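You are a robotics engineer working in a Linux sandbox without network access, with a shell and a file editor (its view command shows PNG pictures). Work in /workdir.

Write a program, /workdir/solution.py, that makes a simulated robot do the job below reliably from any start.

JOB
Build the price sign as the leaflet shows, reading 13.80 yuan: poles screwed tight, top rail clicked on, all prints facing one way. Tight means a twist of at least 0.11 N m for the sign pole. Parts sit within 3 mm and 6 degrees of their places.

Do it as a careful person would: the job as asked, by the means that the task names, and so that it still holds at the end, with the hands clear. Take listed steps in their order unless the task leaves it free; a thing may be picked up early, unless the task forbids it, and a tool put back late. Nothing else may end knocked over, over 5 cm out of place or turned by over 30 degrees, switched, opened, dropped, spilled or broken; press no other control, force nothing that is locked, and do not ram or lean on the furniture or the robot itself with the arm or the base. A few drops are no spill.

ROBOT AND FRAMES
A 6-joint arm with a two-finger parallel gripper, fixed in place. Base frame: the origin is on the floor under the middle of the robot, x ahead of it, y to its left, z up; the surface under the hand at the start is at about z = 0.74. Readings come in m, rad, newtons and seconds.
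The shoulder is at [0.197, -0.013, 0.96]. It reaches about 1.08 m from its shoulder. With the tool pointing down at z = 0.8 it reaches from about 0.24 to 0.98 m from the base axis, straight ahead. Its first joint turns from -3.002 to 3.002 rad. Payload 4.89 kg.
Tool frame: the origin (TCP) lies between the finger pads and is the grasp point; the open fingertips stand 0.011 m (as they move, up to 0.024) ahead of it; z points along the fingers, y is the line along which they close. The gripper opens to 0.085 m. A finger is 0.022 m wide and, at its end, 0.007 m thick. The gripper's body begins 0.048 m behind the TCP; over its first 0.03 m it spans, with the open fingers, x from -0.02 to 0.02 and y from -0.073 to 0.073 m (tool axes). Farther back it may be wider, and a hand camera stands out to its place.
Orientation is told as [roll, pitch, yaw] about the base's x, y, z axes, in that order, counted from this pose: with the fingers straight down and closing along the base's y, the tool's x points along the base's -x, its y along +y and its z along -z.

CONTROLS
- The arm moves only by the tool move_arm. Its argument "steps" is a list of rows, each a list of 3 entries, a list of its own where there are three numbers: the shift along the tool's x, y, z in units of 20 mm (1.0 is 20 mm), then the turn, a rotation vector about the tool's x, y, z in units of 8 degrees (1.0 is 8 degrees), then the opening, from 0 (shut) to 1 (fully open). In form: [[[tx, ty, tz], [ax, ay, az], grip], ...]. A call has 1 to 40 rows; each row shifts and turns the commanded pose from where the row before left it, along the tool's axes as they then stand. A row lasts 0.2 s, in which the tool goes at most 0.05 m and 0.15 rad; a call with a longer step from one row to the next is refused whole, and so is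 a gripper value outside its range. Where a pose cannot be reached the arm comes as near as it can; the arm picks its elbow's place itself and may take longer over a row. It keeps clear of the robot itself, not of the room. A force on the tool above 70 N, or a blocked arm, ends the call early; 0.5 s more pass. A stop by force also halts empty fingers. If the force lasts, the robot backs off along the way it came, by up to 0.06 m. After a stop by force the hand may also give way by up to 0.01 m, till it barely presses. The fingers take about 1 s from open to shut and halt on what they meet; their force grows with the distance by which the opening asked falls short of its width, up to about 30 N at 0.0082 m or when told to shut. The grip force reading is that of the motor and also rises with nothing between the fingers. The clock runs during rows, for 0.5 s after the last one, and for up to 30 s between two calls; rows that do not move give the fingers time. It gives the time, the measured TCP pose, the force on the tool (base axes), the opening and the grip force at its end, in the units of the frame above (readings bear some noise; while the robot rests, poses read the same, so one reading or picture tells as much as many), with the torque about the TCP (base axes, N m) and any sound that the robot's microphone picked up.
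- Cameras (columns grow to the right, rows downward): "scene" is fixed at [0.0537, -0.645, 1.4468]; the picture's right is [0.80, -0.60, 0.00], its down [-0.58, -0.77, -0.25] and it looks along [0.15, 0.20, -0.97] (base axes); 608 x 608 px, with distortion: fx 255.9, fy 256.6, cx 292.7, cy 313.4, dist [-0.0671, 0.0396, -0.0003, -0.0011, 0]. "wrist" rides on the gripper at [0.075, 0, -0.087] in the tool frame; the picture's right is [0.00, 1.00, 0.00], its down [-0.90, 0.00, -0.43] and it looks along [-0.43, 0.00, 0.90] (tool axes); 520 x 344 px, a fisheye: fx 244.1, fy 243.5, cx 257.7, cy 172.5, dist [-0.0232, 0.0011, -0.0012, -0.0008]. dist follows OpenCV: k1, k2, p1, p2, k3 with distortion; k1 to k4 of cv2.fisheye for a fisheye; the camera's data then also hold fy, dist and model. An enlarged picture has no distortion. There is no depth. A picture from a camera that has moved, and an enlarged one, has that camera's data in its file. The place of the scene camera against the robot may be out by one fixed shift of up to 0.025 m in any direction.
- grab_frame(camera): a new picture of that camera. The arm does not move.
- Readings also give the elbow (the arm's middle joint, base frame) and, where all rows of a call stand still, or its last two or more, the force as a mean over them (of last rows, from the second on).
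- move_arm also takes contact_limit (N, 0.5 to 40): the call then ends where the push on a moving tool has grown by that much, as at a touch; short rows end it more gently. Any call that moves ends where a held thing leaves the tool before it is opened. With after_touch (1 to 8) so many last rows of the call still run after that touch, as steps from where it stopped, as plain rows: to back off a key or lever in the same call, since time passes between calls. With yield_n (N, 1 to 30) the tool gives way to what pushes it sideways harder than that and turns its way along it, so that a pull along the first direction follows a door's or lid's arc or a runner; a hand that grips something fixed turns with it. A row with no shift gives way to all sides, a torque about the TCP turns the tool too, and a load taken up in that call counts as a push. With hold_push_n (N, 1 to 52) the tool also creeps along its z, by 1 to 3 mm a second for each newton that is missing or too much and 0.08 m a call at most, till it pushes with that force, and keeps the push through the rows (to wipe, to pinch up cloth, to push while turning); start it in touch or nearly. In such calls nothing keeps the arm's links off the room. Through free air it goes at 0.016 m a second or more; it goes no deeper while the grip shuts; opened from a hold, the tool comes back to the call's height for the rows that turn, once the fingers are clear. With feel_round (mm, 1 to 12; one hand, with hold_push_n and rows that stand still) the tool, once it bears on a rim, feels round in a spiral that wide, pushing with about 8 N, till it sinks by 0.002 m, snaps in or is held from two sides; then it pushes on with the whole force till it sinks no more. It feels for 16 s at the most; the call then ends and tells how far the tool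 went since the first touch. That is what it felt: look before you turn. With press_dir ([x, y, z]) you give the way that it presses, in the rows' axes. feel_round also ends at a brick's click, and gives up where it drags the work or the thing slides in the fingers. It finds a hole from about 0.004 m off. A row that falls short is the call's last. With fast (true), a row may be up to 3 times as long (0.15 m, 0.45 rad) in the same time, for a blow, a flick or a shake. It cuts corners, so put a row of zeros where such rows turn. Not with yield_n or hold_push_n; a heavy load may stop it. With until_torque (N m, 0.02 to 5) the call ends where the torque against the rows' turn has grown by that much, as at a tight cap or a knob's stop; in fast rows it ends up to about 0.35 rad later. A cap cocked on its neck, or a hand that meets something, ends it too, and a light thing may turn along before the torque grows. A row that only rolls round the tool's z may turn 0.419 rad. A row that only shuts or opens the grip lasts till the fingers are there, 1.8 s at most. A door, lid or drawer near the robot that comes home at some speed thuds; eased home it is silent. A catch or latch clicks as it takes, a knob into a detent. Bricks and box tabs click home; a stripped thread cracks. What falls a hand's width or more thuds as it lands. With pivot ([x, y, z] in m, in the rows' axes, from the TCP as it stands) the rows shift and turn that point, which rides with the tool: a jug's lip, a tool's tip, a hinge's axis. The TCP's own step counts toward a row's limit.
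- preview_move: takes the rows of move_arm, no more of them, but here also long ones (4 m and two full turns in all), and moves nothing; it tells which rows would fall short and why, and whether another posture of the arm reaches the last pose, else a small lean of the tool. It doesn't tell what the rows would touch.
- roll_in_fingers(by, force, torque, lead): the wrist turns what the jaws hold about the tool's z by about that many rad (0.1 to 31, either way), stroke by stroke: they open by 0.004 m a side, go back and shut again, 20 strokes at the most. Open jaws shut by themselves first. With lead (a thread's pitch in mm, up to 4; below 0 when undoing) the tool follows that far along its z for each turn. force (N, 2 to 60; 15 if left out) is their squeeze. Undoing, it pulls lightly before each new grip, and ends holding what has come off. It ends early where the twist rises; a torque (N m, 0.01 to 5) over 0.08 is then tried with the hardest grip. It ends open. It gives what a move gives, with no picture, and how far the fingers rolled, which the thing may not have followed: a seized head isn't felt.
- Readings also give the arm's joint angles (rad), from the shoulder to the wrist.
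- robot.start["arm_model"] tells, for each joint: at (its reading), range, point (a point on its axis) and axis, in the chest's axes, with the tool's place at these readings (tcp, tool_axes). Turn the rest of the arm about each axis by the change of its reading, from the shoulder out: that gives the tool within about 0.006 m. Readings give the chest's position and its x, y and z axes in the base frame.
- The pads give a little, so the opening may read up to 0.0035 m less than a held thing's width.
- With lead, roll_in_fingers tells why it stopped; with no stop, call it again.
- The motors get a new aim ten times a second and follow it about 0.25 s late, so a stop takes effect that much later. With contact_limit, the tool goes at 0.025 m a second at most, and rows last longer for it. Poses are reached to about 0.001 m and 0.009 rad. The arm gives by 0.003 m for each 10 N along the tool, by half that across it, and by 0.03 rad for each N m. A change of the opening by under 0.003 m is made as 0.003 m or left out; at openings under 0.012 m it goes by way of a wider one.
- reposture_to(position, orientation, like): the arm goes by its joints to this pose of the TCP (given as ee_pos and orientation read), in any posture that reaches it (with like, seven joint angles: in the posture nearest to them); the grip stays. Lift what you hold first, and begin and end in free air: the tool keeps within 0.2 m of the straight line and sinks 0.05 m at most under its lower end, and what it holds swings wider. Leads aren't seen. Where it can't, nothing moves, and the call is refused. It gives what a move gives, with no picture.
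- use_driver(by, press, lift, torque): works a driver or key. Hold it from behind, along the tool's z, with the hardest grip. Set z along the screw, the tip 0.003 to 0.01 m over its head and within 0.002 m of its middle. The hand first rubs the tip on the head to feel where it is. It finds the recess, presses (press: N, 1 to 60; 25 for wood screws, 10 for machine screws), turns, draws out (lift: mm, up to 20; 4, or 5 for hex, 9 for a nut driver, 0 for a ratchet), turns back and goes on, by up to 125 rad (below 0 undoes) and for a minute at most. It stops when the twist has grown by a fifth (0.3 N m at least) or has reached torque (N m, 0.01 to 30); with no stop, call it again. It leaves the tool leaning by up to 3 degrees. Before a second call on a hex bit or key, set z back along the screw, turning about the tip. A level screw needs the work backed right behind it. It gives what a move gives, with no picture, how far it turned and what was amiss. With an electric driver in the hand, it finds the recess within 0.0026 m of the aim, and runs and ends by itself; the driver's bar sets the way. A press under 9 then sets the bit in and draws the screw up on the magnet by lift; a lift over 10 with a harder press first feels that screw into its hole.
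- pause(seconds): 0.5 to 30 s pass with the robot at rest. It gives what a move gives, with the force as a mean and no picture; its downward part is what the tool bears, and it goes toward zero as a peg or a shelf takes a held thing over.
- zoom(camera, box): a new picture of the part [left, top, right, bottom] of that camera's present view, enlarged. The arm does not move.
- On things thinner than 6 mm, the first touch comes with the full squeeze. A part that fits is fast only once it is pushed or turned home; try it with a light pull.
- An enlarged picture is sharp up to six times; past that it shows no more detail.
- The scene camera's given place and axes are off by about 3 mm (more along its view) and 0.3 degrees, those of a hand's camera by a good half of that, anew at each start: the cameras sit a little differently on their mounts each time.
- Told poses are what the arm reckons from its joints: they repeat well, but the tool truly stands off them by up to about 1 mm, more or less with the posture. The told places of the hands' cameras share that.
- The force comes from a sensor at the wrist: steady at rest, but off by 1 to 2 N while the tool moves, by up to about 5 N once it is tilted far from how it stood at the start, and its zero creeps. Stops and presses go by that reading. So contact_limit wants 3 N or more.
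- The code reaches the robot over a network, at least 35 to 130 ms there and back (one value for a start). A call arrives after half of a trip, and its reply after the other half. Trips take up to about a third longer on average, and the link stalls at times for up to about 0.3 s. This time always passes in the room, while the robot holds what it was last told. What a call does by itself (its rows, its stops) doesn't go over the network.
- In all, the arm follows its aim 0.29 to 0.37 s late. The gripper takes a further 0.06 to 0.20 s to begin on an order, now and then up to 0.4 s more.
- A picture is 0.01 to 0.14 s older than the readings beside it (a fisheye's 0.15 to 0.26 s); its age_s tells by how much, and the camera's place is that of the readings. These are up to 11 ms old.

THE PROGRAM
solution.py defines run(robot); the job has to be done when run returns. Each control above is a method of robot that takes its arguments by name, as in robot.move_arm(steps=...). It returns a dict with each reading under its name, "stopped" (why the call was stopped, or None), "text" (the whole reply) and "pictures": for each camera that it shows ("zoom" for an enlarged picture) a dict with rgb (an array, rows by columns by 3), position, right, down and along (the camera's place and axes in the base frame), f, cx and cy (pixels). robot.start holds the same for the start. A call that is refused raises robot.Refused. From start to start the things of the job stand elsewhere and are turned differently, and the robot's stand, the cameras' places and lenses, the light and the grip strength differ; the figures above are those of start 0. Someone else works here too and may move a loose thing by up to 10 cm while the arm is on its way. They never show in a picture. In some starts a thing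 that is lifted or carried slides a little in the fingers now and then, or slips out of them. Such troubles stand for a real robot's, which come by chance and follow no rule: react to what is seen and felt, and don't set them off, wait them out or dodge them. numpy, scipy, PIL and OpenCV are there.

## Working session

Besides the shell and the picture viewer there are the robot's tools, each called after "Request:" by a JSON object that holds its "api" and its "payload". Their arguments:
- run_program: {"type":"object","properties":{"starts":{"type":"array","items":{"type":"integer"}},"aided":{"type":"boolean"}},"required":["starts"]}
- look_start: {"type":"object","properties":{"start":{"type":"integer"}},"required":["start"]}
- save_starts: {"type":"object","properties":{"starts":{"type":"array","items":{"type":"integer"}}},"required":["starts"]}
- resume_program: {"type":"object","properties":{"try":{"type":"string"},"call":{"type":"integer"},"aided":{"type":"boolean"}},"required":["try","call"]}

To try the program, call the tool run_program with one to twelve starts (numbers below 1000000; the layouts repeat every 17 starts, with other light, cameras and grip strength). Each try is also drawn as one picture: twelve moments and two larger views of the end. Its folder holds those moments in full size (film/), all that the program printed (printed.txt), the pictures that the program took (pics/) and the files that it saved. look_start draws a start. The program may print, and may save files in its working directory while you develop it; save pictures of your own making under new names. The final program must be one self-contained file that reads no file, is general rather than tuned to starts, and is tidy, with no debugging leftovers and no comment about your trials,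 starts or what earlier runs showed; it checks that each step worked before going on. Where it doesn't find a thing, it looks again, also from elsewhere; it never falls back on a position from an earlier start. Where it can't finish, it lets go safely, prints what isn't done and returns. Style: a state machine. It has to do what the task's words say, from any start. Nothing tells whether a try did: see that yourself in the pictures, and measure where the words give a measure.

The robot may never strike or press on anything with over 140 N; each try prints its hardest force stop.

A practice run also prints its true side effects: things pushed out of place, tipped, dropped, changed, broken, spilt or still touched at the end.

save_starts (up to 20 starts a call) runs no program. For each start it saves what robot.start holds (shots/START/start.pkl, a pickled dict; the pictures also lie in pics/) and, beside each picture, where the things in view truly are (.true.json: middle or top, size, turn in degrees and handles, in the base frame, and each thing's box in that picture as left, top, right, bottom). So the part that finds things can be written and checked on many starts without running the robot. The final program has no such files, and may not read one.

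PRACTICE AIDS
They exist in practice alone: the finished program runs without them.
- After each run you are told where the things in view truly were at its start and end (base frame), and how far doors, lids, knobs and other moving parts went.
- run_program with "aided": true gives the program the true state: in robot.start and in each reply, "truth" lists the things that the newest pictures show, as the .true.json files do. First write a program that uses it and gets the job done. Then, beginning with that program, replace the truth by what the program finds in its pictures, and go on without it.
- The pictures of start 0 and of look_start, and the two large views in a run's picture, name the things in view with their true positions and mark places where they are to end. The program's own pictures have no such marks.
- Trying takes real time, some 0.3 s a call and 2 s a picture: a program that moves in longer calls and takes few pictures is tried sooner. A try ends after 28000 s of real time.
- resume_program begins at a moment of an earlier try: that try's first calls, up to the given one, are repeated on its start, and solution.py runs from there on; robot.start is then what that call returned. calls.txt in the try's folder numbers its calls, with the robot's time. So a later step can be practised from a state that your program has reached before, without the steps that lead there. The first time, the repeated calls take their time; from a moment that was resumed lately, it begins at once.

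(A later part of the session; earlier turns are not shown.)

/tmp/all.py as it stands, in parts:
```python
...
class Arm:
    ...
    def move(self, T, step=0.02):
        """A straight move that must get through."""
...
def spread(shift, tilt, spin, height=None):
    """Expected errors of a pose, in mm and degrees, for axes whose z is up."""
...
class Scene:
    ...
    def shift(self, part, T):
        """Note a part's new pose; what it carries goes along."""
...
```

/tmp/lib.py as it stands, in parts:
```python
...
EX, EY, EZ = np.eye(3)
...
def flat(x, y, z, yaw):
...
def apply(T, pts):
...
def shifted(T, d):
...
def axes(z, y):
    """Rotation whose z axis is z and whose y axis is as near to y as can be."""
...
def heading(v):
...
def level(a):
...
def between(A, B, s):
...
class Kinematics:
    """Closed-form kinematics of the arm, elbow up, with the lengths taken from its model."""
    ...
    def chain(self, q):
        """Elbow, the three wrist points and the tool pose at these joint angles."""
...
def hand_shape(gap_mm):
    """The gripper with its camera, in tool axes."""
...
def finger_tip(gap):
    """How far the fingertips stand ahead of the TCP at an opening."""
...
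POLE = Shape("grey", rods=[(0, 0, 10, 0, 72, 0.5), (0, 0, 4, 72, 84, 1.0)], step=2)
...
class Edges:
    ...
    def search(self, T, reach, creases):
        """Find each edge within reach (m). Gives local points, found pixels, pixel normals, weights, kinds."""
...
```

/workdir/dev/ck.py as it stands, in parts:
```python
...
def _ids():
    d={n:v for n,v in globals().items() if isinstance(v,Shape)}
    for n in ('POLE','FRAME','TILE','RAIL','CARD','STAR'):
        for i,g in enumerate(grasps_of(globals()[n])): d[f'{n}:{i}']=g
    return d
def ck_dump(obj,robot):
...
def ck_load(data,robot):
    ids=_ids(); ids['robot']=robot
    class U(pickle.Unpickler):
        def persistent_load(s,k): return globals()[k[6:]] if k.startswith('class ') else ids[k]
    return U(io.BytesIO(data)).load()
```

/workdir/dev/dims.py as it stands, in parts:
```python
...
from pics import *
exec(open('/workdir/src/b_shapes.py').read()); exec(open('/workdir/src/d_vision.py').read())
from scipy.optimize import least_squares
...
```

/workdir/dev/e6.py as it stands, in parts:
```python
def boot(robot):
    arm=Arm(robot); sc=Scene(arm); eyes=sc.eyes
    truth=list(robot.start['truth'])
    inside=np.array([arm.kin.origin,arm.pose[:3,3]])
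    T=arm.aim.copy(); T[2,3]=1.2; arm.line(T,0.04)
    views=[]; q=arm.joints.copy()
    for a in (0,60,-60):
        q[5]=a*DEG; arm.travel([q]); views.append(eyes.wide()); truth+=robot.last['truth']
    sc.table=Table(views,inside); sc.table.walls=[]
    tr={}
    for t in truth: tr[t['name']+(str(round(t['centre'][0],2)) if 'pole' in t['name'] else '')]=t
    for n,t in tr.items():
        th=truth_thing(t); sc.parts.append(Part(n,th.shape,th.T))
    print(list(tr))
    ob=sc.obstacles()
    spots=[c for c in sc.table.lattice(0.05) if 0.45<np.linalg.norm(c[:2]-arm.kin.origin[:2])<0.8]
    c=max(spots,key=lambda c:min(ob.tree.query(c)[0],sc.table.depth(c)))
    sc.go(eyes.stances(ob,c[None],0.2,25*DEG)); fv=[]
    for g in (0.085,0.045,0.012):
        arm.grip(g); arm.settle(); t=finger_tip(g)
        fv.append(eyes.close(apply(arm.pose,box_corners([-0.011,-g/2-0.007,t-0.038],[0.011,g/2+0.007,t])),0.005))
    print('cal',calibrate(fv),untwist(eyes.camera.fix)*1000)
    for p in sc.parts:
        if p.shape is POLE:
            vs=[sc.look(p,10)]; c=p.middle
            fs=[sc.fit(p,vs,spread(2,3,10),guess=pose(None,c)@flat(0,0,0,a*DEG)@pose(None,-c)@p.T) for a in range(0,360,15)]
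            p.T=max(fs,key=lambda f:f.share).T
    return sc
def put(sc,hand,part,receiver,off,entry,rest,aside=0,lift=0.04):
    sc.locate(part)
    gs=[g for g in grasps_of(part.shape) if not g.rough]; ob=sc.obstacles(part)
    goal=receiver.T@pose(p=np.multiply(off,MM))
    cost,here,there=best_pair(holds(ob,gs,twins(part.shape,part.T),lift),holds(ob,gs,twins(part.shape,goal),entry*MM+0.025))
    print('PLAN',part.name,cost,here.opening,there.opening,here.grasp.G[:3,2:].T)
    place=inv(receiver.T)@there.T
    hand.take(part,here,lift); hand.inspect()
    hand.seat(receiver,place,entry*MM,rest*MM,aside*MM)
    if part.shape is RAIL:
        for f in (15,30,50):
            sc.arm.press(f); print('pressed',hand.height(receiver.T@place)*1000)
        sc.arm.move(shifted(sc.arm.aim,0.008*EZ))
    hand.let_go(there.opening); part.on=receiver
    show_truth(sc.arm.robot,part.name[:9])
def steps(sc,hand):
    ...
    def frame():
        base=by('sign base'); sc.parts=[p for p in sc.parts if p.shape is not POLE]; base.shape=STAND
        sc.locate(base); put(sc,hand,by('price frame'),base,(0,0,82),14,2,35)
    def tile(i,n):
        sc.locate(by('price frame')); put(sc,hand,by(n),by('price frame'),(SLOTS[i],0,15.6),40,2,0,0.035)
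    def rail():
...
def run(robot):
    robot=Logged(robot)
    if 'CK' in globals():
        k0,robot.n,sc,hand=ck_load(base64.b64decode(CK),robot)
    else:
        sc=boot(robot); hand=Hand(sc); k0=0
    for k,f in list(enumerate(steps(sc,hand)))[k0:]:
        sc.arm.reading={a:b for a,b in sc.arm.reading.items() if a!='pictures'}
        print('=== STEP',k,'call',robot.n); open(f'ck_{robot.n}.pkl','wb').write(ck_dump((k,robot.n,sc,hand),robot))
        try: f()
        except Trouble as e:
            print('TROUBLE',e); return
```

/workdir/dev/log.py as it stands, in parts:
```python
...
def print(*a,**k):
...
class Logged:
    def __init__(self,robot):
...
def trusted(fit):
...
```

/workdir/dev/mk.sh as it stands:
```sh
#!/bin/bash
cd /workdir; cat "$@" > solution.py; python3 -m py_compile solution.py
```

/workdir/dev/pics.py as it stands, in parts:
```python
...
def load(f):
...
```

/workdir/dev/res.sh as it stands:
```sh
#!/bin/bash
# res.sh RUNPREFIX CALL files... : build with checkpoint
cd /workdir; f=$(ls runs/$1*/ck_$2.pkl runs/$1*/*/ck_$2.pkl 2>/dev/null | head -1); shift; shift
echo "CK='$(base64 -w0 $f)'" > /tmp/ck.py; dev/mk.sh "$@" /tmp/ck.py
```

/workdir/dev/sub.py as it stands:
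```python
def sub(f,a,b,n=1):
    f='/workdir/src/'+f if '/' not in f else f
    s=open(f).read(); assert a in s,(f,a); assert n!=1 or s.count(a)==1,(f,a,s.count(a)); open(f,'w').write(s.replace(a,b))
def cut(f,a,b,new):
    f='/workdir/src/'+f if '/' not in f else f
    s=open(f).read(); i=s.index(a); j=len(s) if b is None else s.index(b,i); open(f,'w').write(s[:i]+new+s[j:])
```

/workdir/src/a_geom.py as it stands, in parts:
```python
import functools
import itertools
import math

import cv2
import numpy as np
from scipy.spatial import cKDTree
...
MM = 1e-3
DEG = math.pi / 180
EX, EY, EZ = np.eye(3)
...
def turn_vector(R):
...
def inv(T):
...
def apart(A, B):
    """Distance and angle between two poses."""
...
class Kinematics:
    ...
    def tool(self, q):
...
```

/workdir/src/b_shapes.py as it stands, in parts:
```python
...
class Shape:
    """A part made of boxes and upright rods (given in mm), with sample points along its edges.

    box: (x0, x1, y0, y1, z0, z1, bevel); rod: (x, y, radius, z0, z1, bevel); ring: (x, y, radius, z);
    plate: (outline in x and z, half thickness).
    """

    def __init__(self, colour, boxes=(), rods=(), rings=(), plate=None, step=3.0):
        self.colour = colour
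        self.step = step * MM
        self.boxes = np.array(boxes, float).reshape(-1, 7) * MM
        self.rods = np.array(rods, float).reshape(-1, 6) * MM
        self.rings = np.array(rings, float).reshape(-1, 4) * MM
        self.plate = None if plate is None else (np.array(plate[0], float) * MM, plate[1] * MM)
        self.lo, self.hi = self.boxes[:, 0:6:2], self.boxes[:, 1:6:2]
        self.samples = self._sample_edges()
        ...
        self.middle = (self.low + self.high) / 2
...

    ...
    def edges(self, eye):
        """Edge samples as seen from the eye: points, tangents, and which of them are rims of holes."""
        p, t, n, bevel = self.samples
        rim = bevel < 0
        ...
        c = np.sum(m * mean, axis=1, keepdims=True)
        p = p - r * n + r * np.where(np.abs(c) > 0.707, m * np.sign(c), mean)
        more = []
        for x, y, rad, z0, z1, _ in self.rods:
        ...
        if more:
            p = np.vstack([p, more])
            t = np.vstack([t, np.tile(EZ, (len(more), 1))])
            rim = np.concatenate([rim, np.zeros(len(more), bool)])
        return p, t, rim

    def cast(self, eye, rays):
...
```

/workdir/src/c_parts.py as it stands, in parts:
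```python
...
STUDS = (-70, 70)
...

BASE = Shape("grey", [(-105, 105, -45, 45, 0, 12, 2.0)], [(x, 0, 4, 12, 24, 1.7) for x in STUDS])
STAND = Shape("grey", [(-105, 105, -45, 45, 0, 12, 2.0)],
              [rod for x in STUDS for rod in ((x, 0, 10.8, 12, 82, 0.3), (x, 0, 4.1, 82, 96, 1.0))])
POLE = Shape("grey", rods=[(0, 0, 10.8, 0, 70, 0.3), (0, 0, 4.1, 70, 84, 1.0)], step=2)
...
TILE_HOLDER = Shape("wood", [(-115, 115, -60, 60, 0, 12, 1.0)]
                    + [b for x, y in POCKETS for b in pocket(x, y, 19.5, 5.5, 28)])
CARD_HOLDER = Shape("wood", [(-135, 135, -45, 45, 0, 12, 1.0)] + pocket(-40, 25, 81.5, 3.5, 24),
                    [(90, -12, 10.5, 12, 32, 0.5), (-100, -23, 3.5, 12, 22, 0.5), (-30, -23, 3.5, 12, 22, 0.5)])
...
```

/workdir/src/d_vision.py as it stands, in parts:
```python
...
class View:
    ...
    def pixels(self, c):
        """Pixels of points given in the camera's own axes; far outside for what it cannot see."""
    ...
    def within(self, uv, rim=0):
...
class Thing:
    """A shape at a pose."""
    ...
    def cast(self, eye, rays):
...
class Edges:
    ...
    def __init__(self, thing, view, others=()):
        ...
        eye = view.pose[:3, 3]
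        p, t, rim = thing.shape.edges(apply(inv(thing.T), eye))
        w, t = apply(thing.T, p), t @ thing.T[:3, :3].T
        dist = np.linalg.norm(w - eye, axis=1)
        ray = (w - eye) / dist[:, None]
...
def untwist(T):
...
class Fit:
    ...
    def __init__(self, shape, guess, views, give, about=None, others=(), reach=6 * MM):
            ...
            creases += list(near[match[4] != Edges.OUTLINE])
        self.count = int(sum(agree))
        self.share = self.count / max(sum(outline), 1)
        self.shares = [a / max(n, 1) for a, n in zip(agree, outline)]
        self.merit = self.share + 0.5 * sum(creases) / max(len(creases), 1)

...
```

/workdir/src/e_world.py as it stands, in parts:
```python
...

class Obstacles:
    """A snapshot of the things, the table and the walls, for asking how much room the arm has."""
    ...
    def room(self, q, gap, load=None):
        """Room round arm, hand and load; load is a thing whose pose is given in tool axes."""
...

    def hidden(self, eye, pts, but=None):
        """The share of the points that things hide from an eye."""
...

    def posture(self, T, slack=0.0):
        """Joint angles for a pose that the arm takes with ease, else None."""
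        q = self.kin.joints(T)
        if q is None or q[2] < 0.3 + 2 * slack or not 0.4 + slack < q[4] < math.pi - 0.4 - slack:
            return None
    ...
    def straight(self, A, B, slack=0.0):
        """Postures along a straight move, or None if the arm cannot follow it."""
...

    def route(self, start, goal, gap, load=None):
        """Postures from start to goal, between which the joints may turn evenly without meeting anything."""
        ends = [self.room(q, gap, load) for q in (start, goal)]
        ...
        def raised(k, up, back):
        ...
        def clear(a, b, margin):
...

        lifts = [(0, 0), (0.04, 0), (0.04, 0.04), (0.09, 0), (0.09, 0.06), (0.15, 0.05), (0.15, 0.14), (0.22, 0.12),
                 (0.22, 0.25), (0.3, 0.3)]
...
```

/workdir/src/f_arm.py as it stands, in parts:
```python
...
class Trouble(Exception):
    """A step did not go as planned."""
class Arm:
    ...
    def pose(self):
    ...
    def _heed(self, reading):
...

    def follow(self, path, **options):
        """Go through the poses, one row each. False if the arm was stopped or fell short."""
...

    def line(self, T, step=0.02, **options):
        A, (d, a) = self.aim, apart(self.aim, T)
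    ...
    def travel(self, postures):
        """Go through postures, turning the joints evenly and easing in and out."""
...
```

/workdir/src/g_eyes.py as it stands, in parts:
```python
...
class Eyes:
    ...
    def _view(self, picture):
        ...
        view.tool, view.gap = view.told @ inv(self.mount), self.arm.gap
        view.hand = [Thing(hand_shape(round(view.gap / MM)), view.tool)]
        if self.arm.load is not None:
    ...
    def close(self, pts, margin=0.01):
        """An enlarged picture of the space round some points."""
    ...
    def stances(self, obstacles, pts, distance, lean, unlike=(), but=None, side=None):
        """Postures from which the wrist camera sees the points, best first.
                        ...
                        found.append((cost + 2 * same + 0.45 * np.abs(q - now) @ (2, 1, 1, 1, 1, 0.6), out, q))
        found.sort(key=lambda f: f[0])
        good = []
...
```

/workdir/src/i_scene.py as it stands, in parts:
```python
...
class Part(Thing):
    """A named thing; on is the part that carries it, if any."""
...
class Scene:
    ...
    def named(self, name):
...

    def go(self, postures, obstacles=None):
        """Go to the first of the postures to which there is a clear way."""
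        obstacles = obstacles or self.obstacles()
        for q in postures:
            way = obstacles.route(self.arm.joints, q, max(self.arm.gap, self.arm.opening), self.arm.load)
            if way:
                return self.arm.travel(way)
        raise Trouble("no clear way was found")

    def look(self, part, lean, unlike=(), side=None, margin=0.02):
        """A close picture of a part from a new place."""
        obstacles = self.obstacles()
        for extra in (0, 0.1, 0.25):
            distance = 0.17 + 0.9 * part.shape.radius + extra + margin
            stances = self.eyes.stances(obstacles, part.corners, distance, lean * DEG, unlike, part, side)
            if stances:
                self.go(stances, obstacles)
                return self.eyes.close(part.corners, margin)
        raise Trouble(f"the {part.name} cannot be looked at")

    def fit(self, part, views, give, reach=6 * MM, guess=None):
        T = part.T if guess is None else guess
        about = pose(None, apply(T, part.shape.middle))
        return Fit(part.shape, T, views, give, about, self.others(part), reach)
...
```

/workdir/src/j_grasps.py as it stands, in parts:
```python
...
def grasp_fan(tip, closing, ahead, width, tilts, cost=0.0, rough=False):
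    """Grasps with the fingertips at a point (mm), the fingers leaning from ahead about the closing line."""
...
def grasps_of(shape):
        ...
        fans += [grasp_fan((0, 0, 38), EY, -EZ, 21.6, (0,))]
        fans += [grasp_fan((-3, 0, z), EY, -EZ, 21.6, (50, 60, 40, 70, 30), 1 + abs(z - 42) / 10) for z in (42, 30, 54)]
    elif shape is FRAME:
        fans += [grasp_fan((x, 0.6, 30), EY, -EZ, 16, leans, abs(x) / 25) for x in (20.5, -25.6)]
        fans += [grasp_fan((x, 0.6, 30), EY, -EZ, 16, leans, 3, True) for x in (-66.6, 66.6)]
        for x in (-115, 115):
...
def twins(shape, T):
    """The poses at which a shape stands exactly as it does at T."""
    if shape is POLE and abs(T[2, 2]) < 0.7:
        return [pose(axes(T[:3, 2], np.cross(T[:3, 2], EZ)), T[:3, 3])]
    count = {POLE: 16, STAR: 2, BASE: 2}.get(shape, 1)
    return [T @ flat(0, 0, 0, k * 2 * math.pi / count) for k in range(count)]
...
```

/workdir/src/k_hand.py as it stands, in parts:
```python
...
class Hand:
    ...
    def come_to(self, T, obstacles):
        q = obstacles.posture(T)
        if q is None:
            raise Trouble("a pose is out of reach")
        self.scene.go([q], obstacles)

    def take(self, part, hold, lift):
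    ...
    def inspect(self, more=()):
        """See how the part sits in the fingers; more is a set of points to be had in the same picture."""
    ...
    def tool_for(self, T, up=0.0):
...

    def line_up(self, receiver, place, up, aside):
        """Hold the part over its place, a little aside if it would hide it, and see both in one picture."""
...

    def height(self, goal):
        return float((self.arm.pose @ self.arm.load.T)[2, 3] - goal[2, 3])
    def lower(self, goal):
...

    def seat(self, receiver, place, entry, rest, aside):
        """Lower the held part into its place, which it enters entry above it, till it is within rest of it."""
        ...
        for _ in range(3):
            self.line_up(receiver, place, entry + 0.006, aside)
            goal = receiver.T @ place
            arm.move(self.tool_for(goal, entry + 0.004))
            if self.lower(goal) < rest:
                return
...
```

View /workdir/pics/m.png

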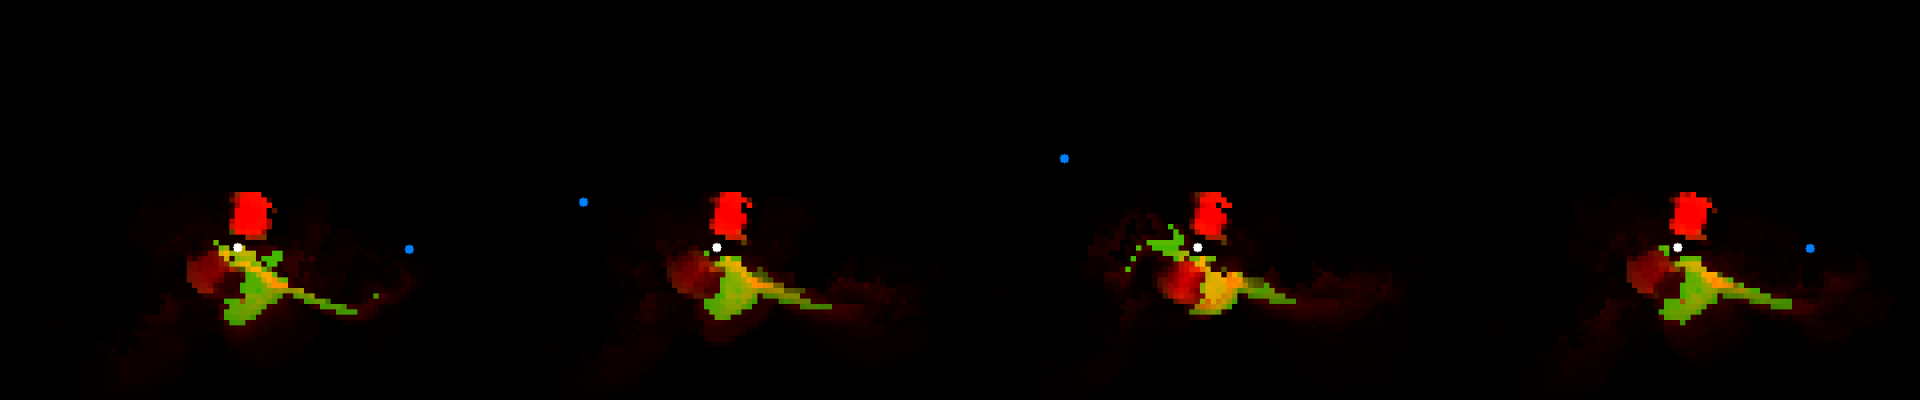

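```bash
cd /workdir && cat > dev/t_x.py <<'E'
exec(open('/workdir/dev/lib.py').read())
import re
from scipy.optimize import differential_evolution
good=[];bad=[]
for s in (0,2,6,17):
    out,st=pickle.load(open(f'runs/025_start{s}/log.pkl','rb')); kin=Kinematics(st)
    for qs,t in out:
        m=re.search(r'row (\d+): ([^;)]*)',t); n=int(m[1])-1 if m else 30
        good+=qs[:n:4]+qs[max(n-1,0):n]
        if m: bad.append(qs[n])
def prep(Q):
    o=[]
    for q in Q:
        e,a,b,c,T=kin.chain(q); l=0.135*level(q[0]+math.pi/2); o.append([kin.origin+l,e+l,e,a])
    return np.array(o)[...,:2]
good=np.array(good);bad=np.array(bad)
G=prep(good);B=prep(bad)
def dist(A,x):
    d=[]
    for k,r in zip(range(3),x[2:5]):
        a,b=A[:,k],A[:,k+1]; s=np.clip(np.sum((x[:2]-a)*(b-a),1)/np.maximum(np.sum((b-a)**2,1),1e-9),0,1); d.append(np.linalg.norm(a+s[:,None]*(b-a)-x[:2],axis=1)-r)
    return np.min(d,0)
f=lambda x:np.sum(1/(1+np.exp(np.clip(dist(G,x)/0.002,-30,30))))+3*np.sum(1/(1+np.exp(np.clip(-dist(B,x)/0.002,-30,30))))
r=differential_evolution(f,[(-.2,0),(-.25,-.05),(0,.15),(0,.15),(0,.15)],seed=1,maxiter=60,tol=1e-4); np.set_printoptions(precision=3); print(r.x,(dist(G,r.x)<0).sum(),len(G),(dist(B,r.x)>0).sum(),len(B))
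for m in (0.005,0.01,0.02): print(m,(dist(G,r.x)<m).sum(),(dist(B,r.x)>m).sum())
np.set_printoptions(precision=2); rest=bad[dist(B,r.x)>0.01]; print(rest[np.argsort(rest[:,4])])
print(np.sort(good[:,4])[[-1,-10,-50,-200]])
E
python3 dev/t_x.py
```

```text
[-0.068 -0.154  0.083  0.08   0.074] 548 23558 94 667
0.005 869 49
0.01 1154 42
0.02 1663 33
[[ 0.41 -0.83  2.47  1.36  1.23  1.12]
 [-1.68 -0.27  1.62  1.5   1.37 -2.43]
 [-1.79 -0.28  1.63  1.5   1.37 -2.55]
 [-1.67 -0.51  1.8   1.23  1.54 -0.9 ]
 [-1.73 -0.47  1.78  1.26  1.54 -1.06]
 [-1.54 -0.32  1.65  1.37  1.55 -0.99]
 [-2.06  0.71  1.45  2.13  1.56 -1.17]
 [-2.03  0.69  1.45  2.1   1.56 -1.17]
 [-1.77 -0.28  1.66  1.36  1.56 -1.57]
 [-1.79 -0.35  1.73  1.45  1.57 -1.09]
 [-1.61 -0.29  1.64  1.28  1.58  0.6 ]
 [-1.81 -0.26  1.63  1.41  1.58 -0.98]
 [-1.56 -0.38  1.68  1.16  1.59  2.59]
 [-1.56 -0.38  1.68  1.17  1.59  2.59]
 [-2.38 -0.87  2.19  2.09  1.6  -2.03]
 [-2.47 -0.86  2.18  2.09  1.61 -2.12]
 [-2.53 -0.87  2.18  2.09  1.61 -2.18]
 [-1.68 -0.35  1.68  1.43  1.61  0.83]
 [-1.6  -0.38  1.68  1.44  1.62  1.59]
 [-1.65 -0.49  1.76  1.44  1.63  2.21]
 [-1.57 -0.31  1.65  1.27  1.66 -0.66]
 [-2.68 -0.72  2.03  1.67  1.67  2.9 ]
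 [-2.5  -0.72  2.22  1.44  1.68 -1.27]
 [-2.07  0.74  1.16  1.17  1.78 -0.06]
 [-2.21  0.84  1.07  1.55  1.85 -0.44]
 [-2.34  0.9   1.05  1.56  1.87 -0.44]
 [-2.13  0.78  0.97  1.43  1.87  1.03]
 [-2.2   0.8   0.95  1.43  1.88  1.06]
 [ 1.95 -0.02  1.79  1.82  2.32 -0.61]
 [-1.75  0.01  2.55  1.95  2.55  0.95]
 [ 1.93  0.66  1.47  2.5   2.56  1.06]
 [ 1.84  0.67  1.46  2.5   2.56  0.97]
 [ 1.73  0.65  1.47  2.5   2.56  0.85]
 [ 1.78  0.66  1.46  2.5   2.56  0.91]
 [ 1.31  0.59  1.56  1.85  2.58  0.9 ]
 [ 1.54  0.61  1.54  1.85  2.58  1.13]
 [ 1.42  0.6   1.55  1.85  2.58  1.01]
 [-1.8   0.25  1.42  1.82  2.58  1.03]
 [-1.75  0.02  2.58  1.97  2.59  1.05]
 [-1.75  0.02  2.58  1.97  2.59  1.04]
 [-1.75  0.02  2.58  1.97  2.59  1.04]
 [ 1.73  0.62  1.56  1.87  2.62  1.3 ]]
[2.63 2.61 2.57 2.44]
```

```bash
cd /workdir && python3 - <<'E'
import sys; sys.path.insert(0,'/workdir/dev')
from sub import *
sub('e_world.py','not 0.4 + slack < q[4] < math.pi - 0.4 - slack','not 0.4 + slack < q[4] < 2.52 - slack')
sub('e_world.py','''    def route(self, start, goal, gap, load=None):
        """Postures from start to goal, between which the joints may turn evenly without meeting anything."""''','''    def routes(self, start, goal, gap, load=None):
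        """Lists of postures from start to goal, between which the joints may turn evenly without meeting anything."""''')
cut('e_world.py','        lifts = [(0, 0), (0.04, 0)',None,'''        lifts = [(0, 0), (0.04, 0), (0.04, 0.04), (0.09, 0), (0.09, 0.06), (0.04, -0.12), (0.15, 0.05), (0.15, 0.14),
                 (0.09, -0.22), (0.22, 0.12), (0.22, 0.25), (0.3, 0.3)]
        for margin in (0.03, 0.012):
            if clear(start, goal, margin):
                yield [goal]
            ways = [[], []]
            for k, q in enumerate((start, goal)):
                for up, back in lifts:
                    via = q if up == 0 else raised(k, up, back)
                    if via is not None and (up == 0 or clear(q, via, margin)):
                        ways[k].append((up + abs(back), via))
            for (m, a), (n, b) in sorted(itertools.product(*ways), key=lambda w: w[0][0] + w[1][0]):
                if m + n > 0 and clear(a, b, margin):
                    yield [a, b, goal]
''')
cut('f_arm.py','    def follow(self, path','    def line(self','''    def _rows(self, path):
        steps = [inv(A) @ B for A, B in zip([self.aim] + path, path)]
        return [[(step[:3, 3] / 0.02).tolist(), (turn_vector(step[:3, :3]) / (8 * DEG)).tolist(),
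                 self.opening / self.WIDEST] for step in steps]

    def blocked(self, postures):
        """For each leg of a way through postures, whether the robot itself is in the way: (anywhere, at its end)."""
        qs, n = [self.joints] + list(postures), min(20, 39 // len(postures))
        path = [self.kin.tool(a + (b - a) * (i + 1) / n) for a, b in zip(qs, qs[1:]) for i in range(n)]
        try:
            text = self.robot.preview_move(steps=self._rows(path))["text"]
        except self.robot.Refused:
            return [(True, False)] * len(postures)
        short = [int(row) - 1 for row in re.findall(r"\\d+", text.split("(")[0])]
        return [(any(row // n == leg for row in short), (leg + 1) * n - 1 in short) for leg in range(len(postures))]

    def follow(self, path, **options):
        """Go through the poses, one row each. False if the arm was stopped or fell short."""
        for first in range(0, len(path), 40):
            piece = path[first:first + 40]
            rows, self.aim = self._rows(piece), piece[-1]
            self._heed(self.robot.move_arm(steps=rows, **options))
            if self.reading["stopped"] or "out of reach" in self.reading["text"] or apart(self.aim, self.pose)[0] > 0.012:
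                self.aim = self.pose
                return False
        return True

''')
sub('a_geom.py','import functools\nimport itertools\nimport math\n','import functools\nimport heapq\nimport itertools\nimport math\nimport re\n')
cut('g_eyes.py','        found.sort(key',None,'''        heap = [(cost, i, False) for i, (cost, _, _) in enumerate(found)]
        heapq.heapify(heap)
        while heap:
            cost, i, checked = heapq.heappop(heap)
            _, out, q = found[i]
            if checked:
                yield q
            elif obstacles.room(q, self.arm.gap, self.arm.load) > 0.03:
                heapq.heappush(heap, (cost + 12 * obstacles.hidden(centre + out * distance, pts, but), i, True))
''')
cut('i_scene.py','    def go(self','    def fit(self','''    def go(self, postures, obstacles=None):
        """Go to the first of the postures to which there is a clear way. False if there is none."""
        arm, obstacles = self.arm, obstacles or self.obstacles()
        for q in itertools.islice(postures, 12):
            for way in itertools.islice(obstacles.routes(arm.joints, q, max(arm.gap, arm.opening), arm.load), 25):
                legs = arm.blocked(way)
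                if not any(leg[0] for leg in legs):
                    arm.travel(way)
                    return True
                if legs[-1][1]:
                    break
        return False

    def look(self, part, lean, unlike=(), side=None, margin=0.02):
        """A close picture of a part from a new place."""
        obstacles = self.obstacles()
        for extra in (0, 0.1, 0.25):
            distance = 0.17 + 0.9 * part.shape.radius + extra + margin
            if self.go(self.eyes.stances(obstacles, part.corners, distance, lean * DEG, unlike, part, side), obstacles):
                return self.eyes.close(part.corners, margin)
        raise Trouble(f"the {part.name} cannot be looked at")

''')
sub('k_hand.py','''        if q is None:
            raise Trouble("a pose is out of reach")
        self.scene.go([q], obstacles)
''','''        if q is None or not self.scene.go([q], obstacles):
            raise Trouble("there is no clear way to where the hand should go")
''')
sub('j_grasps.py','''        fans += [grasp_fan((x, 0.6, 30), EY, -EZ, 16, leans, abs(x) / 25) for x in (20.5, -25.6)]
''','''        fans += [grasp_fan((-5.1, 6.55, 30), EY, -EZ, 4.1, leans)]
        fans += [grasp_fan((x, 0.6, 30), EY, -EZ, 16, leans, abs(x) / 25) for x in (20.5, -25.6)]
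''')
sub('b_shapes.py','''    def __init__(self, colour, boxes=(), rods=(), rings=(), plate=None, step=3.0):
        self.colour = colour
''','''    def __init__(self, colour, boxes=(), rods=(), rings=(), plate=None, step=3.0, dim=-1.0):
        self.colour, self.dim = colour, dim * MM
''')
sub('b_shapes.py','''    plate: (outline in x and z, half thickness).
''','''    plate: (outline in x and z, half thickness). Edges below the height dim are lost in shadow.
''')
sub('b_shapes.py','''        return p, t, rim
''','''        lit = p[:, 2] > self.dim
        return p[lit], t[lit], rim[lit]
''')
sub('c_parts.py','[(x, 0, 4, 12, 24, 1.7) for x in STUDS])','[(x, 0, 4, 12, 24, 1.7) for x in STUDS], dim=8)')
sub('c_parts.py','(x, 0, 4.1, 82, 96, 1.0))])','(x, 0, 4.1, 82, 96, 1.0))], dim=8)')
sub('k_hand.py','''            if self.lower(goal) < rest:''','''            if self.lower(goal) < rest:''')
s=open('dev/e6.py').read()
s=s.replace("12,7)","12,8,25)").replace("14,2,35)","14,5,35)").replace("40,2,0,0.035","40,8,0,0.035").replace("13,2)","13,5)").replace("20,2)","20,6)")
s=s.replace("    print(list(tr))\n","""    for n,sh,c,off in (('tile holder',TILE_HOLDER,'yuan tile',(-81,40,-12)),('card holder',CARD_HOLDER,'name card',(40,-25,-12))):
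        if n not in tr: sc.parts.append(Part(n,sh,sc.named(c).T@pose(p=np.multiply(off,MM))))
    print(list(tr))
""")
s=s.replace("    for k,f in list(enum","""    for n,sh,c,off in (('tile holder',TILE_HOLDER,'number zero tile',(-27,40,-12)),('card holder',CARD_HOLDER,'name card',(40,-25,-12))):
        if not sc.named(n): sc.parts.append(Part(n,sh,sc.named(c).T@pose(p=np.multiply(off,MM))))
    for k,f in list(enum""")
open('dev/e6.py','w').write(s)
s=open('dev/ck.py').read()
s=s.replace("""    for n in ('POLE','FRAME','TILE','RAIL','CARD','STAR'):
        for i,g in enumerate(grasps_of(globals()[n])): d[f'{n}:{i}']=g
""","").replace("    ids=_ids(); ids['robot']=robot","    ids=_ids(); ids['robot']=robot; ids.update({f'{n}:{i}':None for n in ids for i in range(200)})")
open('dev/ck.py','w').write(s)
E
grep -n "move_arm\|zoom" runs/023_start0/calls.txt | tail -5; head -3 runs/023_start0/calls.txt; wc -l runs/023_start0/calls.txt; ls runs/023_start0/*.pkl
dev/res.sh 023 171 src/[a-k]_*.py dev/truth.py dev/log.py dev/ck.py dev/e6.py
```

```text
169:169 509.4 s move_arm
170:170 511.2 s move_arm
172:172 513.6 s move_arm
174:174 514.7 s zoom
175:175 517.8 s move_arm
1 1.6 s move_arm
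2 5.6 s move_arm
3 6.7 s pause
175 runs/023_start0/calls.txt
runs/023_start0/ck_102.pkl
runs/023_start0/ck_140.pkl
runs/023_start0/ck_171.pkl
runs/023_start0/ck_64.pkl
```

Request:
{"api": "resume_program", "payload": {"try": "023_start0", "call": 171, "aided": true}}

```text
start 0: the program ran to its end; ended at 518 s after 2 calls; force stops 0; side effects: none; picture: runs/026_start0/film.png
truly, at the start (base frame, m): sign base middle [0.225, -0.522, 0.752], turned -162.0 degrees; price frame middle [-0.05, -0.689, 0.782], turned 57.0 degrees; yuan tile middle [0.485, -0.478, 0.781], turned -135.0 degrees; number one tile middle [0.599, -0.477, 0.781], turned -135.0 degrees; number three tile middle [0.598, -0.363, 0.781], turned -135.0 degrees; number eight tile middle [0.637, -0.438, 0.781], turned -135.0 degrees; number zero tile middle [0.523, -0.44, 0.781], turned -135.0 degrees; name card middle [0.108, -0.737, 0.782], turned -140.0 degrees; orange starburst middle [-0.015, -0.792, 0.795], turned -140.0 degrees; sign pole middle [0.116, -0.877, 0.751], turned 57.0 degrees; sign pole middle [0.294, -0.703, 0.751], turned 79.0 degrees; top rail middle [0.124, -0.803, 0.755], turned -135.0 degrees
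truly, at the end (base frame, m): sign base middle [0.224, -0.522, 0.752], turned -163.0 degrees; price frame middle [0.223, -0.522, 0.864], turned -163.0 degrees; yuan tile middle [0.487, -0.481, 0.781], turned -135.0 degrees; number one tile middle [0.599, -0.477, 0.781], turned -135.0 degrees; number three tile middle [0.598, -0.363, 0.781], turned -135.0 degrees; number eight tile middle [0.637, -0.438, 0.781], turned -135.0 degrees; number zero tile middle [0.523, -0.44, 0.781], turned -135.0 degrees; name card middle [0.108, -0.737, 0.782], turned -140.0 degrees; orange starburst middle [-0.015, -0.792, 0.795], turned -140.0 degrees; top rail middle [0.124, -0.803, 0.755], turned -135.0 degrees; card holder middle [0.061, -0.743, 0.756], turned -140.0 degrees; number five tile middle [0.561, -0.515, 0.781], turned -135.0 degrees
```

```bash
cd /workdir && dev/lg 026 230 | grep -v "fit [0-9]* True"
```

```text
=== STEP 4 call 171
TROUBLE the arm was stopped on its way
```

```bash
cd /workdir && tail -3 runs/026_start0/log.txt | cut -c1-400; dev/mk.sh src/[a-k]_*.py dev/truth.py dev/log.py dev/ck.py dev/e6.py
```

```text
=== STEP 4 call 171
  [173] move_arm {'steps': 7} t: 518.1; ee_pos: [0.2368, -0.5174, 1.0897]; ft_force: [0.3, -0.6, 0.5]; finger_gap: 0.026; grasp_force: 0.1
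TROUBLE the arm was stopped on its way
```

Request:
{"api": "run_program", "payload": {"starts": [0,16], "aided": true}}

```text
start 0: the program ran to its end; ended at 95 s after 61 calls; force stops 0; side effects: sign pole is still touched; picture: runs/027_start0/film.png
truly, at the start (base frame, m): sign base middle [0.225, -0.522, 0.752], turned -162.0 degrees; price frame middle [-0.05, -0.689, 0.782], turned 57.0 degrees; yuan tile middle [0.485, -0.478, 0.781], turned -135.0 degrees; number one tile middle [0.599, -0.477, 0.781], turned -135.0 degrees; number three tile middle [0.598, -0.363, 0.781], turned -135.0 degrees; number eight tile middle [0.637, -0.438, 0.781], turned -135.0 degrees; number zero tile middle [0.523, -0.44, 0.781], turned -135.0 degrees; name card middle [0.108, -0.737, 0.782], turned -140.0 degrees; orange starburst middle [-0.015, -0.792, 0.795], turned -140.0 degrees; sign pole middle [0.116, -0.877, 0.751], turned 57.0 degrees; sign pole middle [0.294, -0.703, 0.751], turned 79.0 degrees; top rail middle [0.124, -0.803, 0.755], turned -135.0 degrees
truly, at the end (base frame, m): sign base middle [0.225, -0.522, 0.752], turned -162.0 degrees; price frame middle [-0.05, -0.689, 0.782], turned 57.0 degrees; yuan tile middle [0.485, -0.478, 0.781], turned -135.0 degrees; number one tile middle [0.599, -0.477, 0.781], turned -135.0 degrees; number three tile middle [0.598, -0.363, 0.781], turned -135.0 degrees; number eight tile middle [0.637, -0.438, 0.781], turned -135.0 degrees; number zero tile middle [0.523, -0.44, 0.781], turned -135.0 degrees; name card middle [0.108, -0.737, 0.782], turned -140.0 degrees; orange starburst middle [-0.015, -0.792, 0.795], turned -140.0 degrees; sign pole middle [0.299, -0.523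, 0.811], turned -95.0 degrees; top rail middle [0.124, -0.803, 0.755], turned -135.0 degrees; number five tile middle [0.561, -0.515, 0.781], turned -135.0 degrees; tile holder middle [0.57, -0.449, 0.754], turned -135.0 degrees; number seven tile middle [0.561, -0.401, 0.781], turned -135.0 degrees; card holder middle [0.061, -0.743, 0.756], turned -140.0 degrees; leaflet middle [0.475, -0.818, 0.873], turned -131.0 degrees

start 16: the program crashed; ended at 63 s after 45 calls; force stops 0; side effects: none; picture: runs/027_start16/film.png
truly, at the start (base frame, m): sign base middle [0.501, 0.495, 0.752], turned 153.0 degrees; price frame middle [0.819, 0.296, 0.782], turned -20.0 degrees; yuan tile middle [0.288, 0.553, 0.781], turned -45.0 degrees; number one tile middle [0.287, 0.667, 0.781], turned -45.0 degrees; number three tile middle [0.173, 0.668, 0.781], turned -45.0 degrees; number eight tile middle [0.249, 0.705, 0.781], turned -45.0 degrees; number zero tile middle [0.25, 0.591, 0.781], turned -45.0 degrees; name card middle [0.573, 0.21, 0.782], turned -54.0 degrees; orange starburst middle [0.619, 0.083, 0.795], turned -54.0 degrees; sign pole middle [0.704, 0.09, 0.751], turned 179.0 degrees; sign pole middle [0.37, 0.362, 0.751], turned -154.0 degrees; top rail middle [0.662, 0.226, 0.755], turned -53.0 degrees; number five tile middle [0.325, 0.629, 0.781], turned -45.0 degrees; number seven tile middle [0.211, 0.629, 0.781], turned -45.0 degrees; tile holder middle [0.259, 0.639, 0.754], turned -45.0 degrees
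truly, at the end (base frame, m): sign base middle [0.501, 0.495, 0.752], turned 153.0 degrees; price frame middle [0.819, 0.296, 0.782], turned -20.0 degrees; yuan tile middle [0.288, 0.553, 0.781], turned -45.0 degrees; number one tile middle [0.287, 0.667, 0.781], turned -45.0 degrees; number three tile middle [0.173, 0.668, 0.781], turned -45.0 degrees; number eight tile middle [0.249, 0.705, 0.781], turned -45.0 degrees; number zero tile middle [0.25, 0.591, 0.781], turned -45.0 degrees; name card middle [0.573, 0.21, 0.782], turned -54.0 degrees; orange starburst middle [0.619, 0.083, 0.795], turned -54.0 degrees; sign pole middle [0.704, 0.09, 0.751], turned 179.0 degrees; sign pole middle [0.37, 0.362, 0.751], turned -154.0 degrees; top rail middle [0.662, 0.226, 0.755], turned -53.0 degrees; card holder middle [0.576, 0.163, 0.756], turned -54.0 degrees
Traceback (most recent call last):
  File "solution.py", line 1542, in run
    try: f()
         ~^^
  File "solution.py", line 1530, in <lambda>
    return [lambda:pole(0),lambda:pole(1),frame]+[lambda i=i,n=n:tile(i,n) for i,n in enumerate(('yuan','one','three','eight','zero'))]+[rail,card,star]
                   ~~~~^^^
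  File "solution.py", line 1511, in pole
    put(sc,hand,p,base,(STUDS[k],0,12),12,8,25)
    ~~~^^^^^^^^^^^^^^^^^^^^^^^^^^^^^^^^^^^^^^^^
  File "solution.py", line 1495, in put
    cost,here,there=best_pair(holds(ob,gs,twins(part.shape,part.T),lift),holds(ob,gs,twins(part.shape,goal),entry*MM+0.025))
    ^^^^^^^^^^^^^^^
TypeError: cannot unpack non-iterable NoneType object
```

```bash
cd /workdir; dev/lg 027_start0 200 | grep -v "fit [0-9]* True" | grep -v "contact_limit': 7" | sed -n '/STEP 2/,$p'
```

```text
(no output)
```

```bash
cd /workdir && dev/lg 027_start0 200 | tail -12; dev/lg 027_start16 200; tail -2 runs/026_start0/log.txt | head -1;  python3 dev/fm.py 027_start0 400 4 1 5 6; cp pics/m.png pics/a.png; python3 dev/fm.py 027_start16 400 4 1 2; python3 -c "
from PIL import Image; import numpy as np
Image.fromarray(np.vstack([np.array(Image.open('/workdir/pics/a.png')),np.array(Image.open('/workdir/pics/m.png'))])).save('/workdir/pics/m.png')"
```

```text
PLAN sign pole0.12 2.7855444716707787 0.0396 0.0396 [[-0.9397  0.     -0.342 ]
 [ 0.0198  0.      0.0503]]
before grip sign pole0.12 [0.81] 83 [-0.3152  0.7092 -0.5395  6.3384  2.8971  0.002 ] aim [-0.3358 -1.192  -0.5622  0.8332  2.2712  0.6512]
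      fit 3 True
  [52] move_arm {'steps': 6, 'contact_limit': 7} t: 80.7; ee_pos: [0.12, -0.8707, 0.7716]; ft_force: [0.2, 0.3, 0.9]; finger_gap: 0.0393; grasp_force: 0.0
in hand [0.84] 57 [ 0.4697  0.0593 -0.5164 -0.2576  8.2131  0.0326] aim [-0.4457 -1.4208 -0.1688 -0.0063 -0.6389 -1.6482]
      fit 4 True
in hand [0.99] 66 [ 0.1538  0.078  -0.2266 -1.0459  2.0034 -1.7859] aim [-0.6578 -0.9202 -0.3498  1.0313  0.5068 -4.9548]
      fit 5 True
receiver [0.] 0 [ 0.0013  0.2017 -0.0144 -0.0664 -0.1197 -1.1611]
      fit 6 False
TROUBLE the sign base is no longer where it was
['sign base', 'price frame', 'yuan tile', 'number one tile', 'number three tile', 'number eight tile', 'number zero tile', 'name card', 'orange starburst', 'sign pole0.7', 'sign pole0.37', 'top rail',
cal 0.9343434343434344 [ 2.2444  0.6433  1.2987 -2.7264  2.8368 -1.0269]
=== STEP 0 call 29
measure sign base [0.97 0.94] 187 [ 0.1502  0.6458 -1.0628 -1.7689 -3.2109 11.2142]
      fit 1 True
measure sign pole0.7 [0.93 0.85] 182 [-0.665  -0.8825  0.9647 -6.3453 -6.8372  0.1449]
      fit 2 True
  [173] move_arm {'steps': 7} t: 518.1; ee_pos: [0.2368, -0.5174, 1.0897]; ft_force: [0.3, -0.6, 0.5]; finger_gap: 0.026; grasp_force: 0.1
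```

View /workdir/pics/m.png

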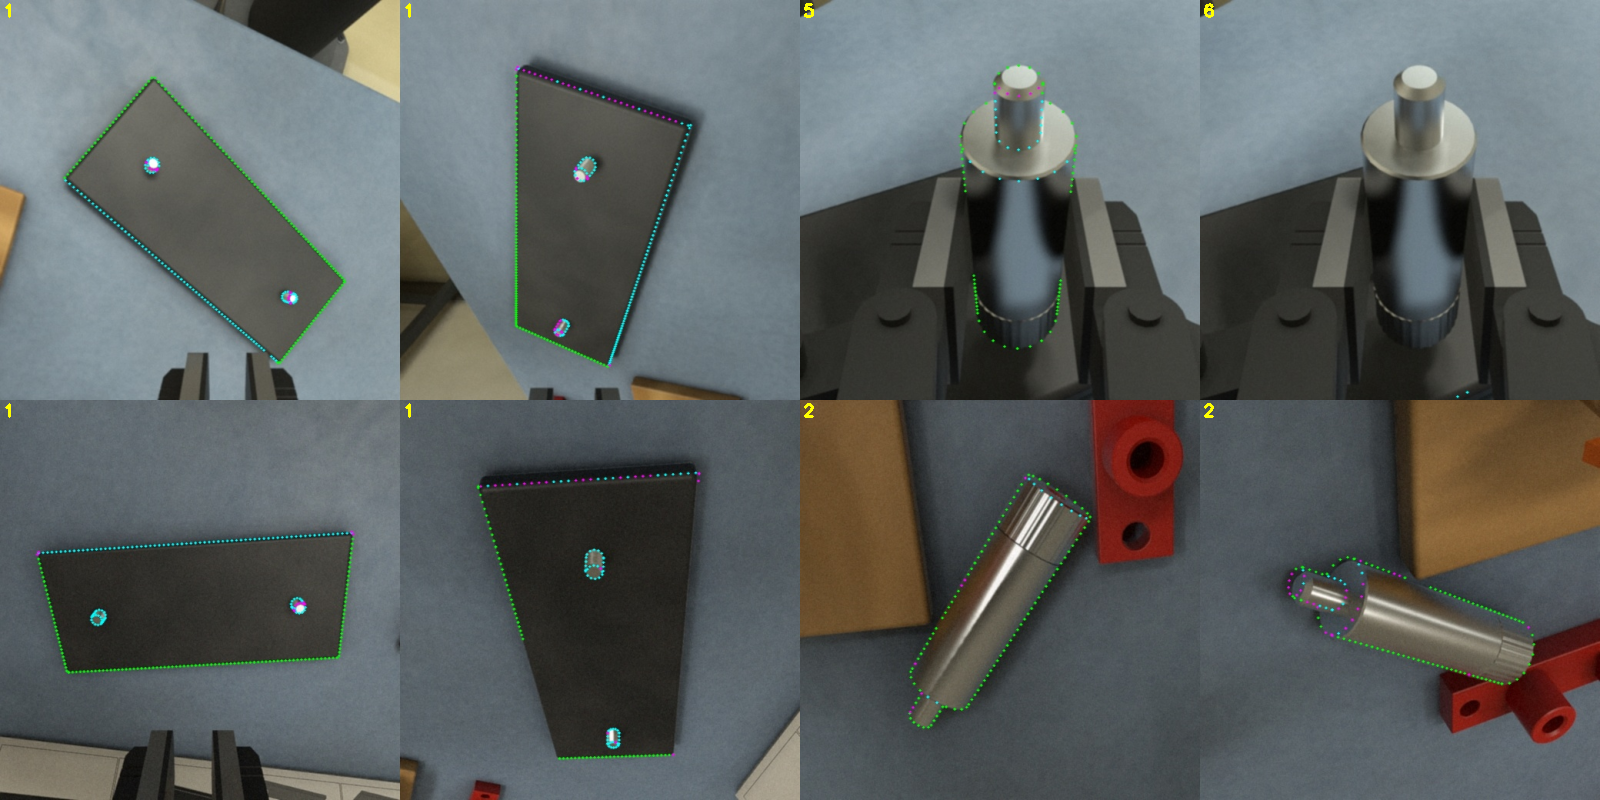

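```bash
cd /workdir && python3 - <<'E'
import sys; sys.path.insert(0,'/workdir/dev')
from sub import *
sub('b_shapes.py','''        """Edge samples as seen from the eye: points, tangents, and which of them are rims of holes."""''','''        """Edge samples seen from the eye: sharp points, points on the bevels, tangents, and which are rims of holes."""''')
sub('b_shapes.py','''        p = p - r * n + r * np.where(np.abs(c) > 0.707, m * np.sign(c), mean)
''','''        soft = p - r * n + r * np.where(np.abs(c) > 0.707, m * np.sign(c), mean)
''')
sub('b_shapes.py','''            p = np.vstack([p, more])
''','''            p, soft = np.vstack([p, more]), np.vstack([soft, more])
''')
sub('b_shapes.py','return p[lit], t[lit], rim[lit]','return p[lit], soft[lit], t[lit], rim[lit]')
sub('d_vision.py','''        p, t, rim = thing.shape.edges(apply(inv(thing.T), eye))
        w, t = apply(thing.T, p), t @ thing.T[:3, :3].T
''','''        sharp, p, t, rim = thing.shape.edges(apply(inv(thing.T), eye))
        w, t = apply(thing.T, sharp), t @ thing.T[:3, :3].T
''')
sub('g_eyes.py','''        view.hand = [Thing(''','''        self.arm.aim = between(self.arm.aim, view.tool, 0.6)
        view.hand = [Thing(''')
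cut('k_hand.py','    def line_up(','    def height(','''    def peek(self, receiver, goal, up):
        """The tool pose near the hover from which the camera sees most of the receiver round the goal."""
        arm, obstacles, hover = self.arm, self.scene.obstacles(), self.tool_for(goal, up)
        pts = apply(receiver.T, receiver.shape.samples[0])
        pts = pts[np.linalg.norm(pts - goal[:3, 3], axis=1) < max(0.05, self.part.shape.radius)]
        best = (-np.inf, hover)
        for r, a in [(0, 0)] + list(itertools.product((0.03, 0.055), np.arange(8) * math.pi / 4)):
            tool = shifted(hover, r * level(a + heading(hover[:3, 1])))
            way = obstacles.straight(hover, tool)
            if way and (r == 0 or min(obstacles.room(q, arm.gap, arm.load) for q in way) > 3 * MM):
                eye = tool @ self.eyes.mount
                screens = [Thing(hand_shape(round(arm.gap / MM)), tool), Thing(arm.load.shape, tool @ arm.load.T), receiver]
                seen = ~hidden(eye[:3, 3], pts, screens) & self.eyes.lens.within(self.eyes.lens.pixels(apply(inv(eye), pts)))
                best = max(best, (math.sqrt(seen.mean()) - 2 * r, tool), key=lambda b: b[0])
        return best[1], pts

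    def line_up(self, receiver, place, up):
        """Hold the part over its place, a little aside if it would hide it, and see both in one picture."""
        tool, pts = self.peek(receiver, receiver.T @ place, up)
        self.arm.move(tool)
        view = self.inspect([pts])
        fit = self.scene.fit(receiver, [view], spread(1.0, 0.3, 0.5, 0.5), 4 * MM)
        print("receiver", np.round(fit.shares, 2), fit.count, untwist(inv(receiver.T) @ fit.T) * 1000)
        if trusted(fit):
            self.scene.shift(receiver, fit.T)
        elif fit.share < 0.3 and fit.expected > 25:
            raise Trouble(f"the {receiver.name} is no longer where it was")

''')
sub('k_hand.py','def seat(self, receiver, place, entry, rest, aside):','def seat(self, receiver, place, entry, rest):')
sub('k_hand.py','self.line_up(receiver, place, entry + 0.006, aside)','self.line_up(receiver, place, entry + 0.008)')
sub('d_vision.py','''        self.count = int(sum(agree))
        self.share = self.count / max(sum(outline), 1)
''','''        self.count, self.expected = int(sum(agree)), int(sum(outline))
        self.share = self.count / max(self.expected, 1)
''')
cut('e_world.py','    def hidden(self','    def posture(','')
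sub('e_world.py','class Obstacles:','''def hidden(eye, pts, things):
    """Which of the points the things hide from an eye."""
    rays = pts - eye
    dist = np.linalg.norm(rays, axis=1)
    rays /= dist[:, None]
    hit = np.zeros(len(pts), bool)
    for thing in things:
        to = thing.middle - eye
        if np.linalg.norm(to - rays * (rays @ to)[:, None], axis=1).min() < thing.shape.radius:
            hit |= thing.cast(eye, rays)[0] < dist - 4 * MM
    return hit


class Obstacles:''')
sub('g_eyes.py','''                heapq.heappush(heap, (cost + 12 * obstacles.hidden(centre + out * distance, pts, but), i, True))
''','''                screens = [thing for thing in obstacles.things if thing is not but]
                heapq.heappush(heap, (cost + 12 * hidden(centre + out * distance, pts, screens).mean(), i, True))
''')
sub('j_grasps.py','''for z in (42, 30, 54)]
''','''
                 for z in (42, 32, 52, 62)]
        fans += [grasp_fan((-5, 0, z), EY, EX * -1, 21.6, (0, 20, -20, 40, -40), 3 + abs(z - 36) / 30, True)
                 for z in (36, 24, 48, 12, 60, 4, 68)]
''')
sub('j_grasps.py','''        return [pose(axes(T[:3, 2], np.cross(T[:3, 2], EZ)), T[:3, 3])]
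''','''        lying = pose(axes(T[:3, 2], np.cross(T[:3, 2], EZ)), T[:3, 3])
        return [lying @ flat(0, 0, 0, roll * DEG) for roll in (0, 15, -15, 30, -30)]
''')
s=open('dev/e6.py').read()
s=s.replace("rest*MM,aside*MM)","rest*MM)")
open('dev/e6.py','w').write(s)
E
python3 - <<'E'
exec(open('/workdir/dev/lib.py').read())
T=twins(POLE,pose(axes(EX,EY),(0,0,.011)))[0]; print(T)
for g in grasps_of(POLE)[2::14]: print((T@g.G)[:3,2],(T@g.G@[0,0,finger_tip(.0216),1])[:3]*1000)
E
dev/mk.sh src/[a-k]_*.py dev/truth.py dev/log.py dev/ck.py dev/e6.py
```

```text
[[ 0.    0.    1.    0.  ]
 [ 0.   -1.    0.    0.  ]
 [ 1.    0.    0.    0.01]
 [ 0.    0.    0.    1.  ]]
[-0.64  0.   -0.77] [42.  0.  8.]
[-0.77  0.   -0.64] [32.  0.  8.]
[-0.87  0.   -0.5 ] [52.  0.  8.]
[ 0.34  0.   -0.94] [36.  0.  6.]
[ 0.64  0.   -0.77] [24.  0.  6.]
[ 0.  0. -1.] [12.  0.  6.]
[-0.34  0.   -0.94] [60.  0.  6.]
[-0.64  0.   -0.77] [4. 0. 6.]
```

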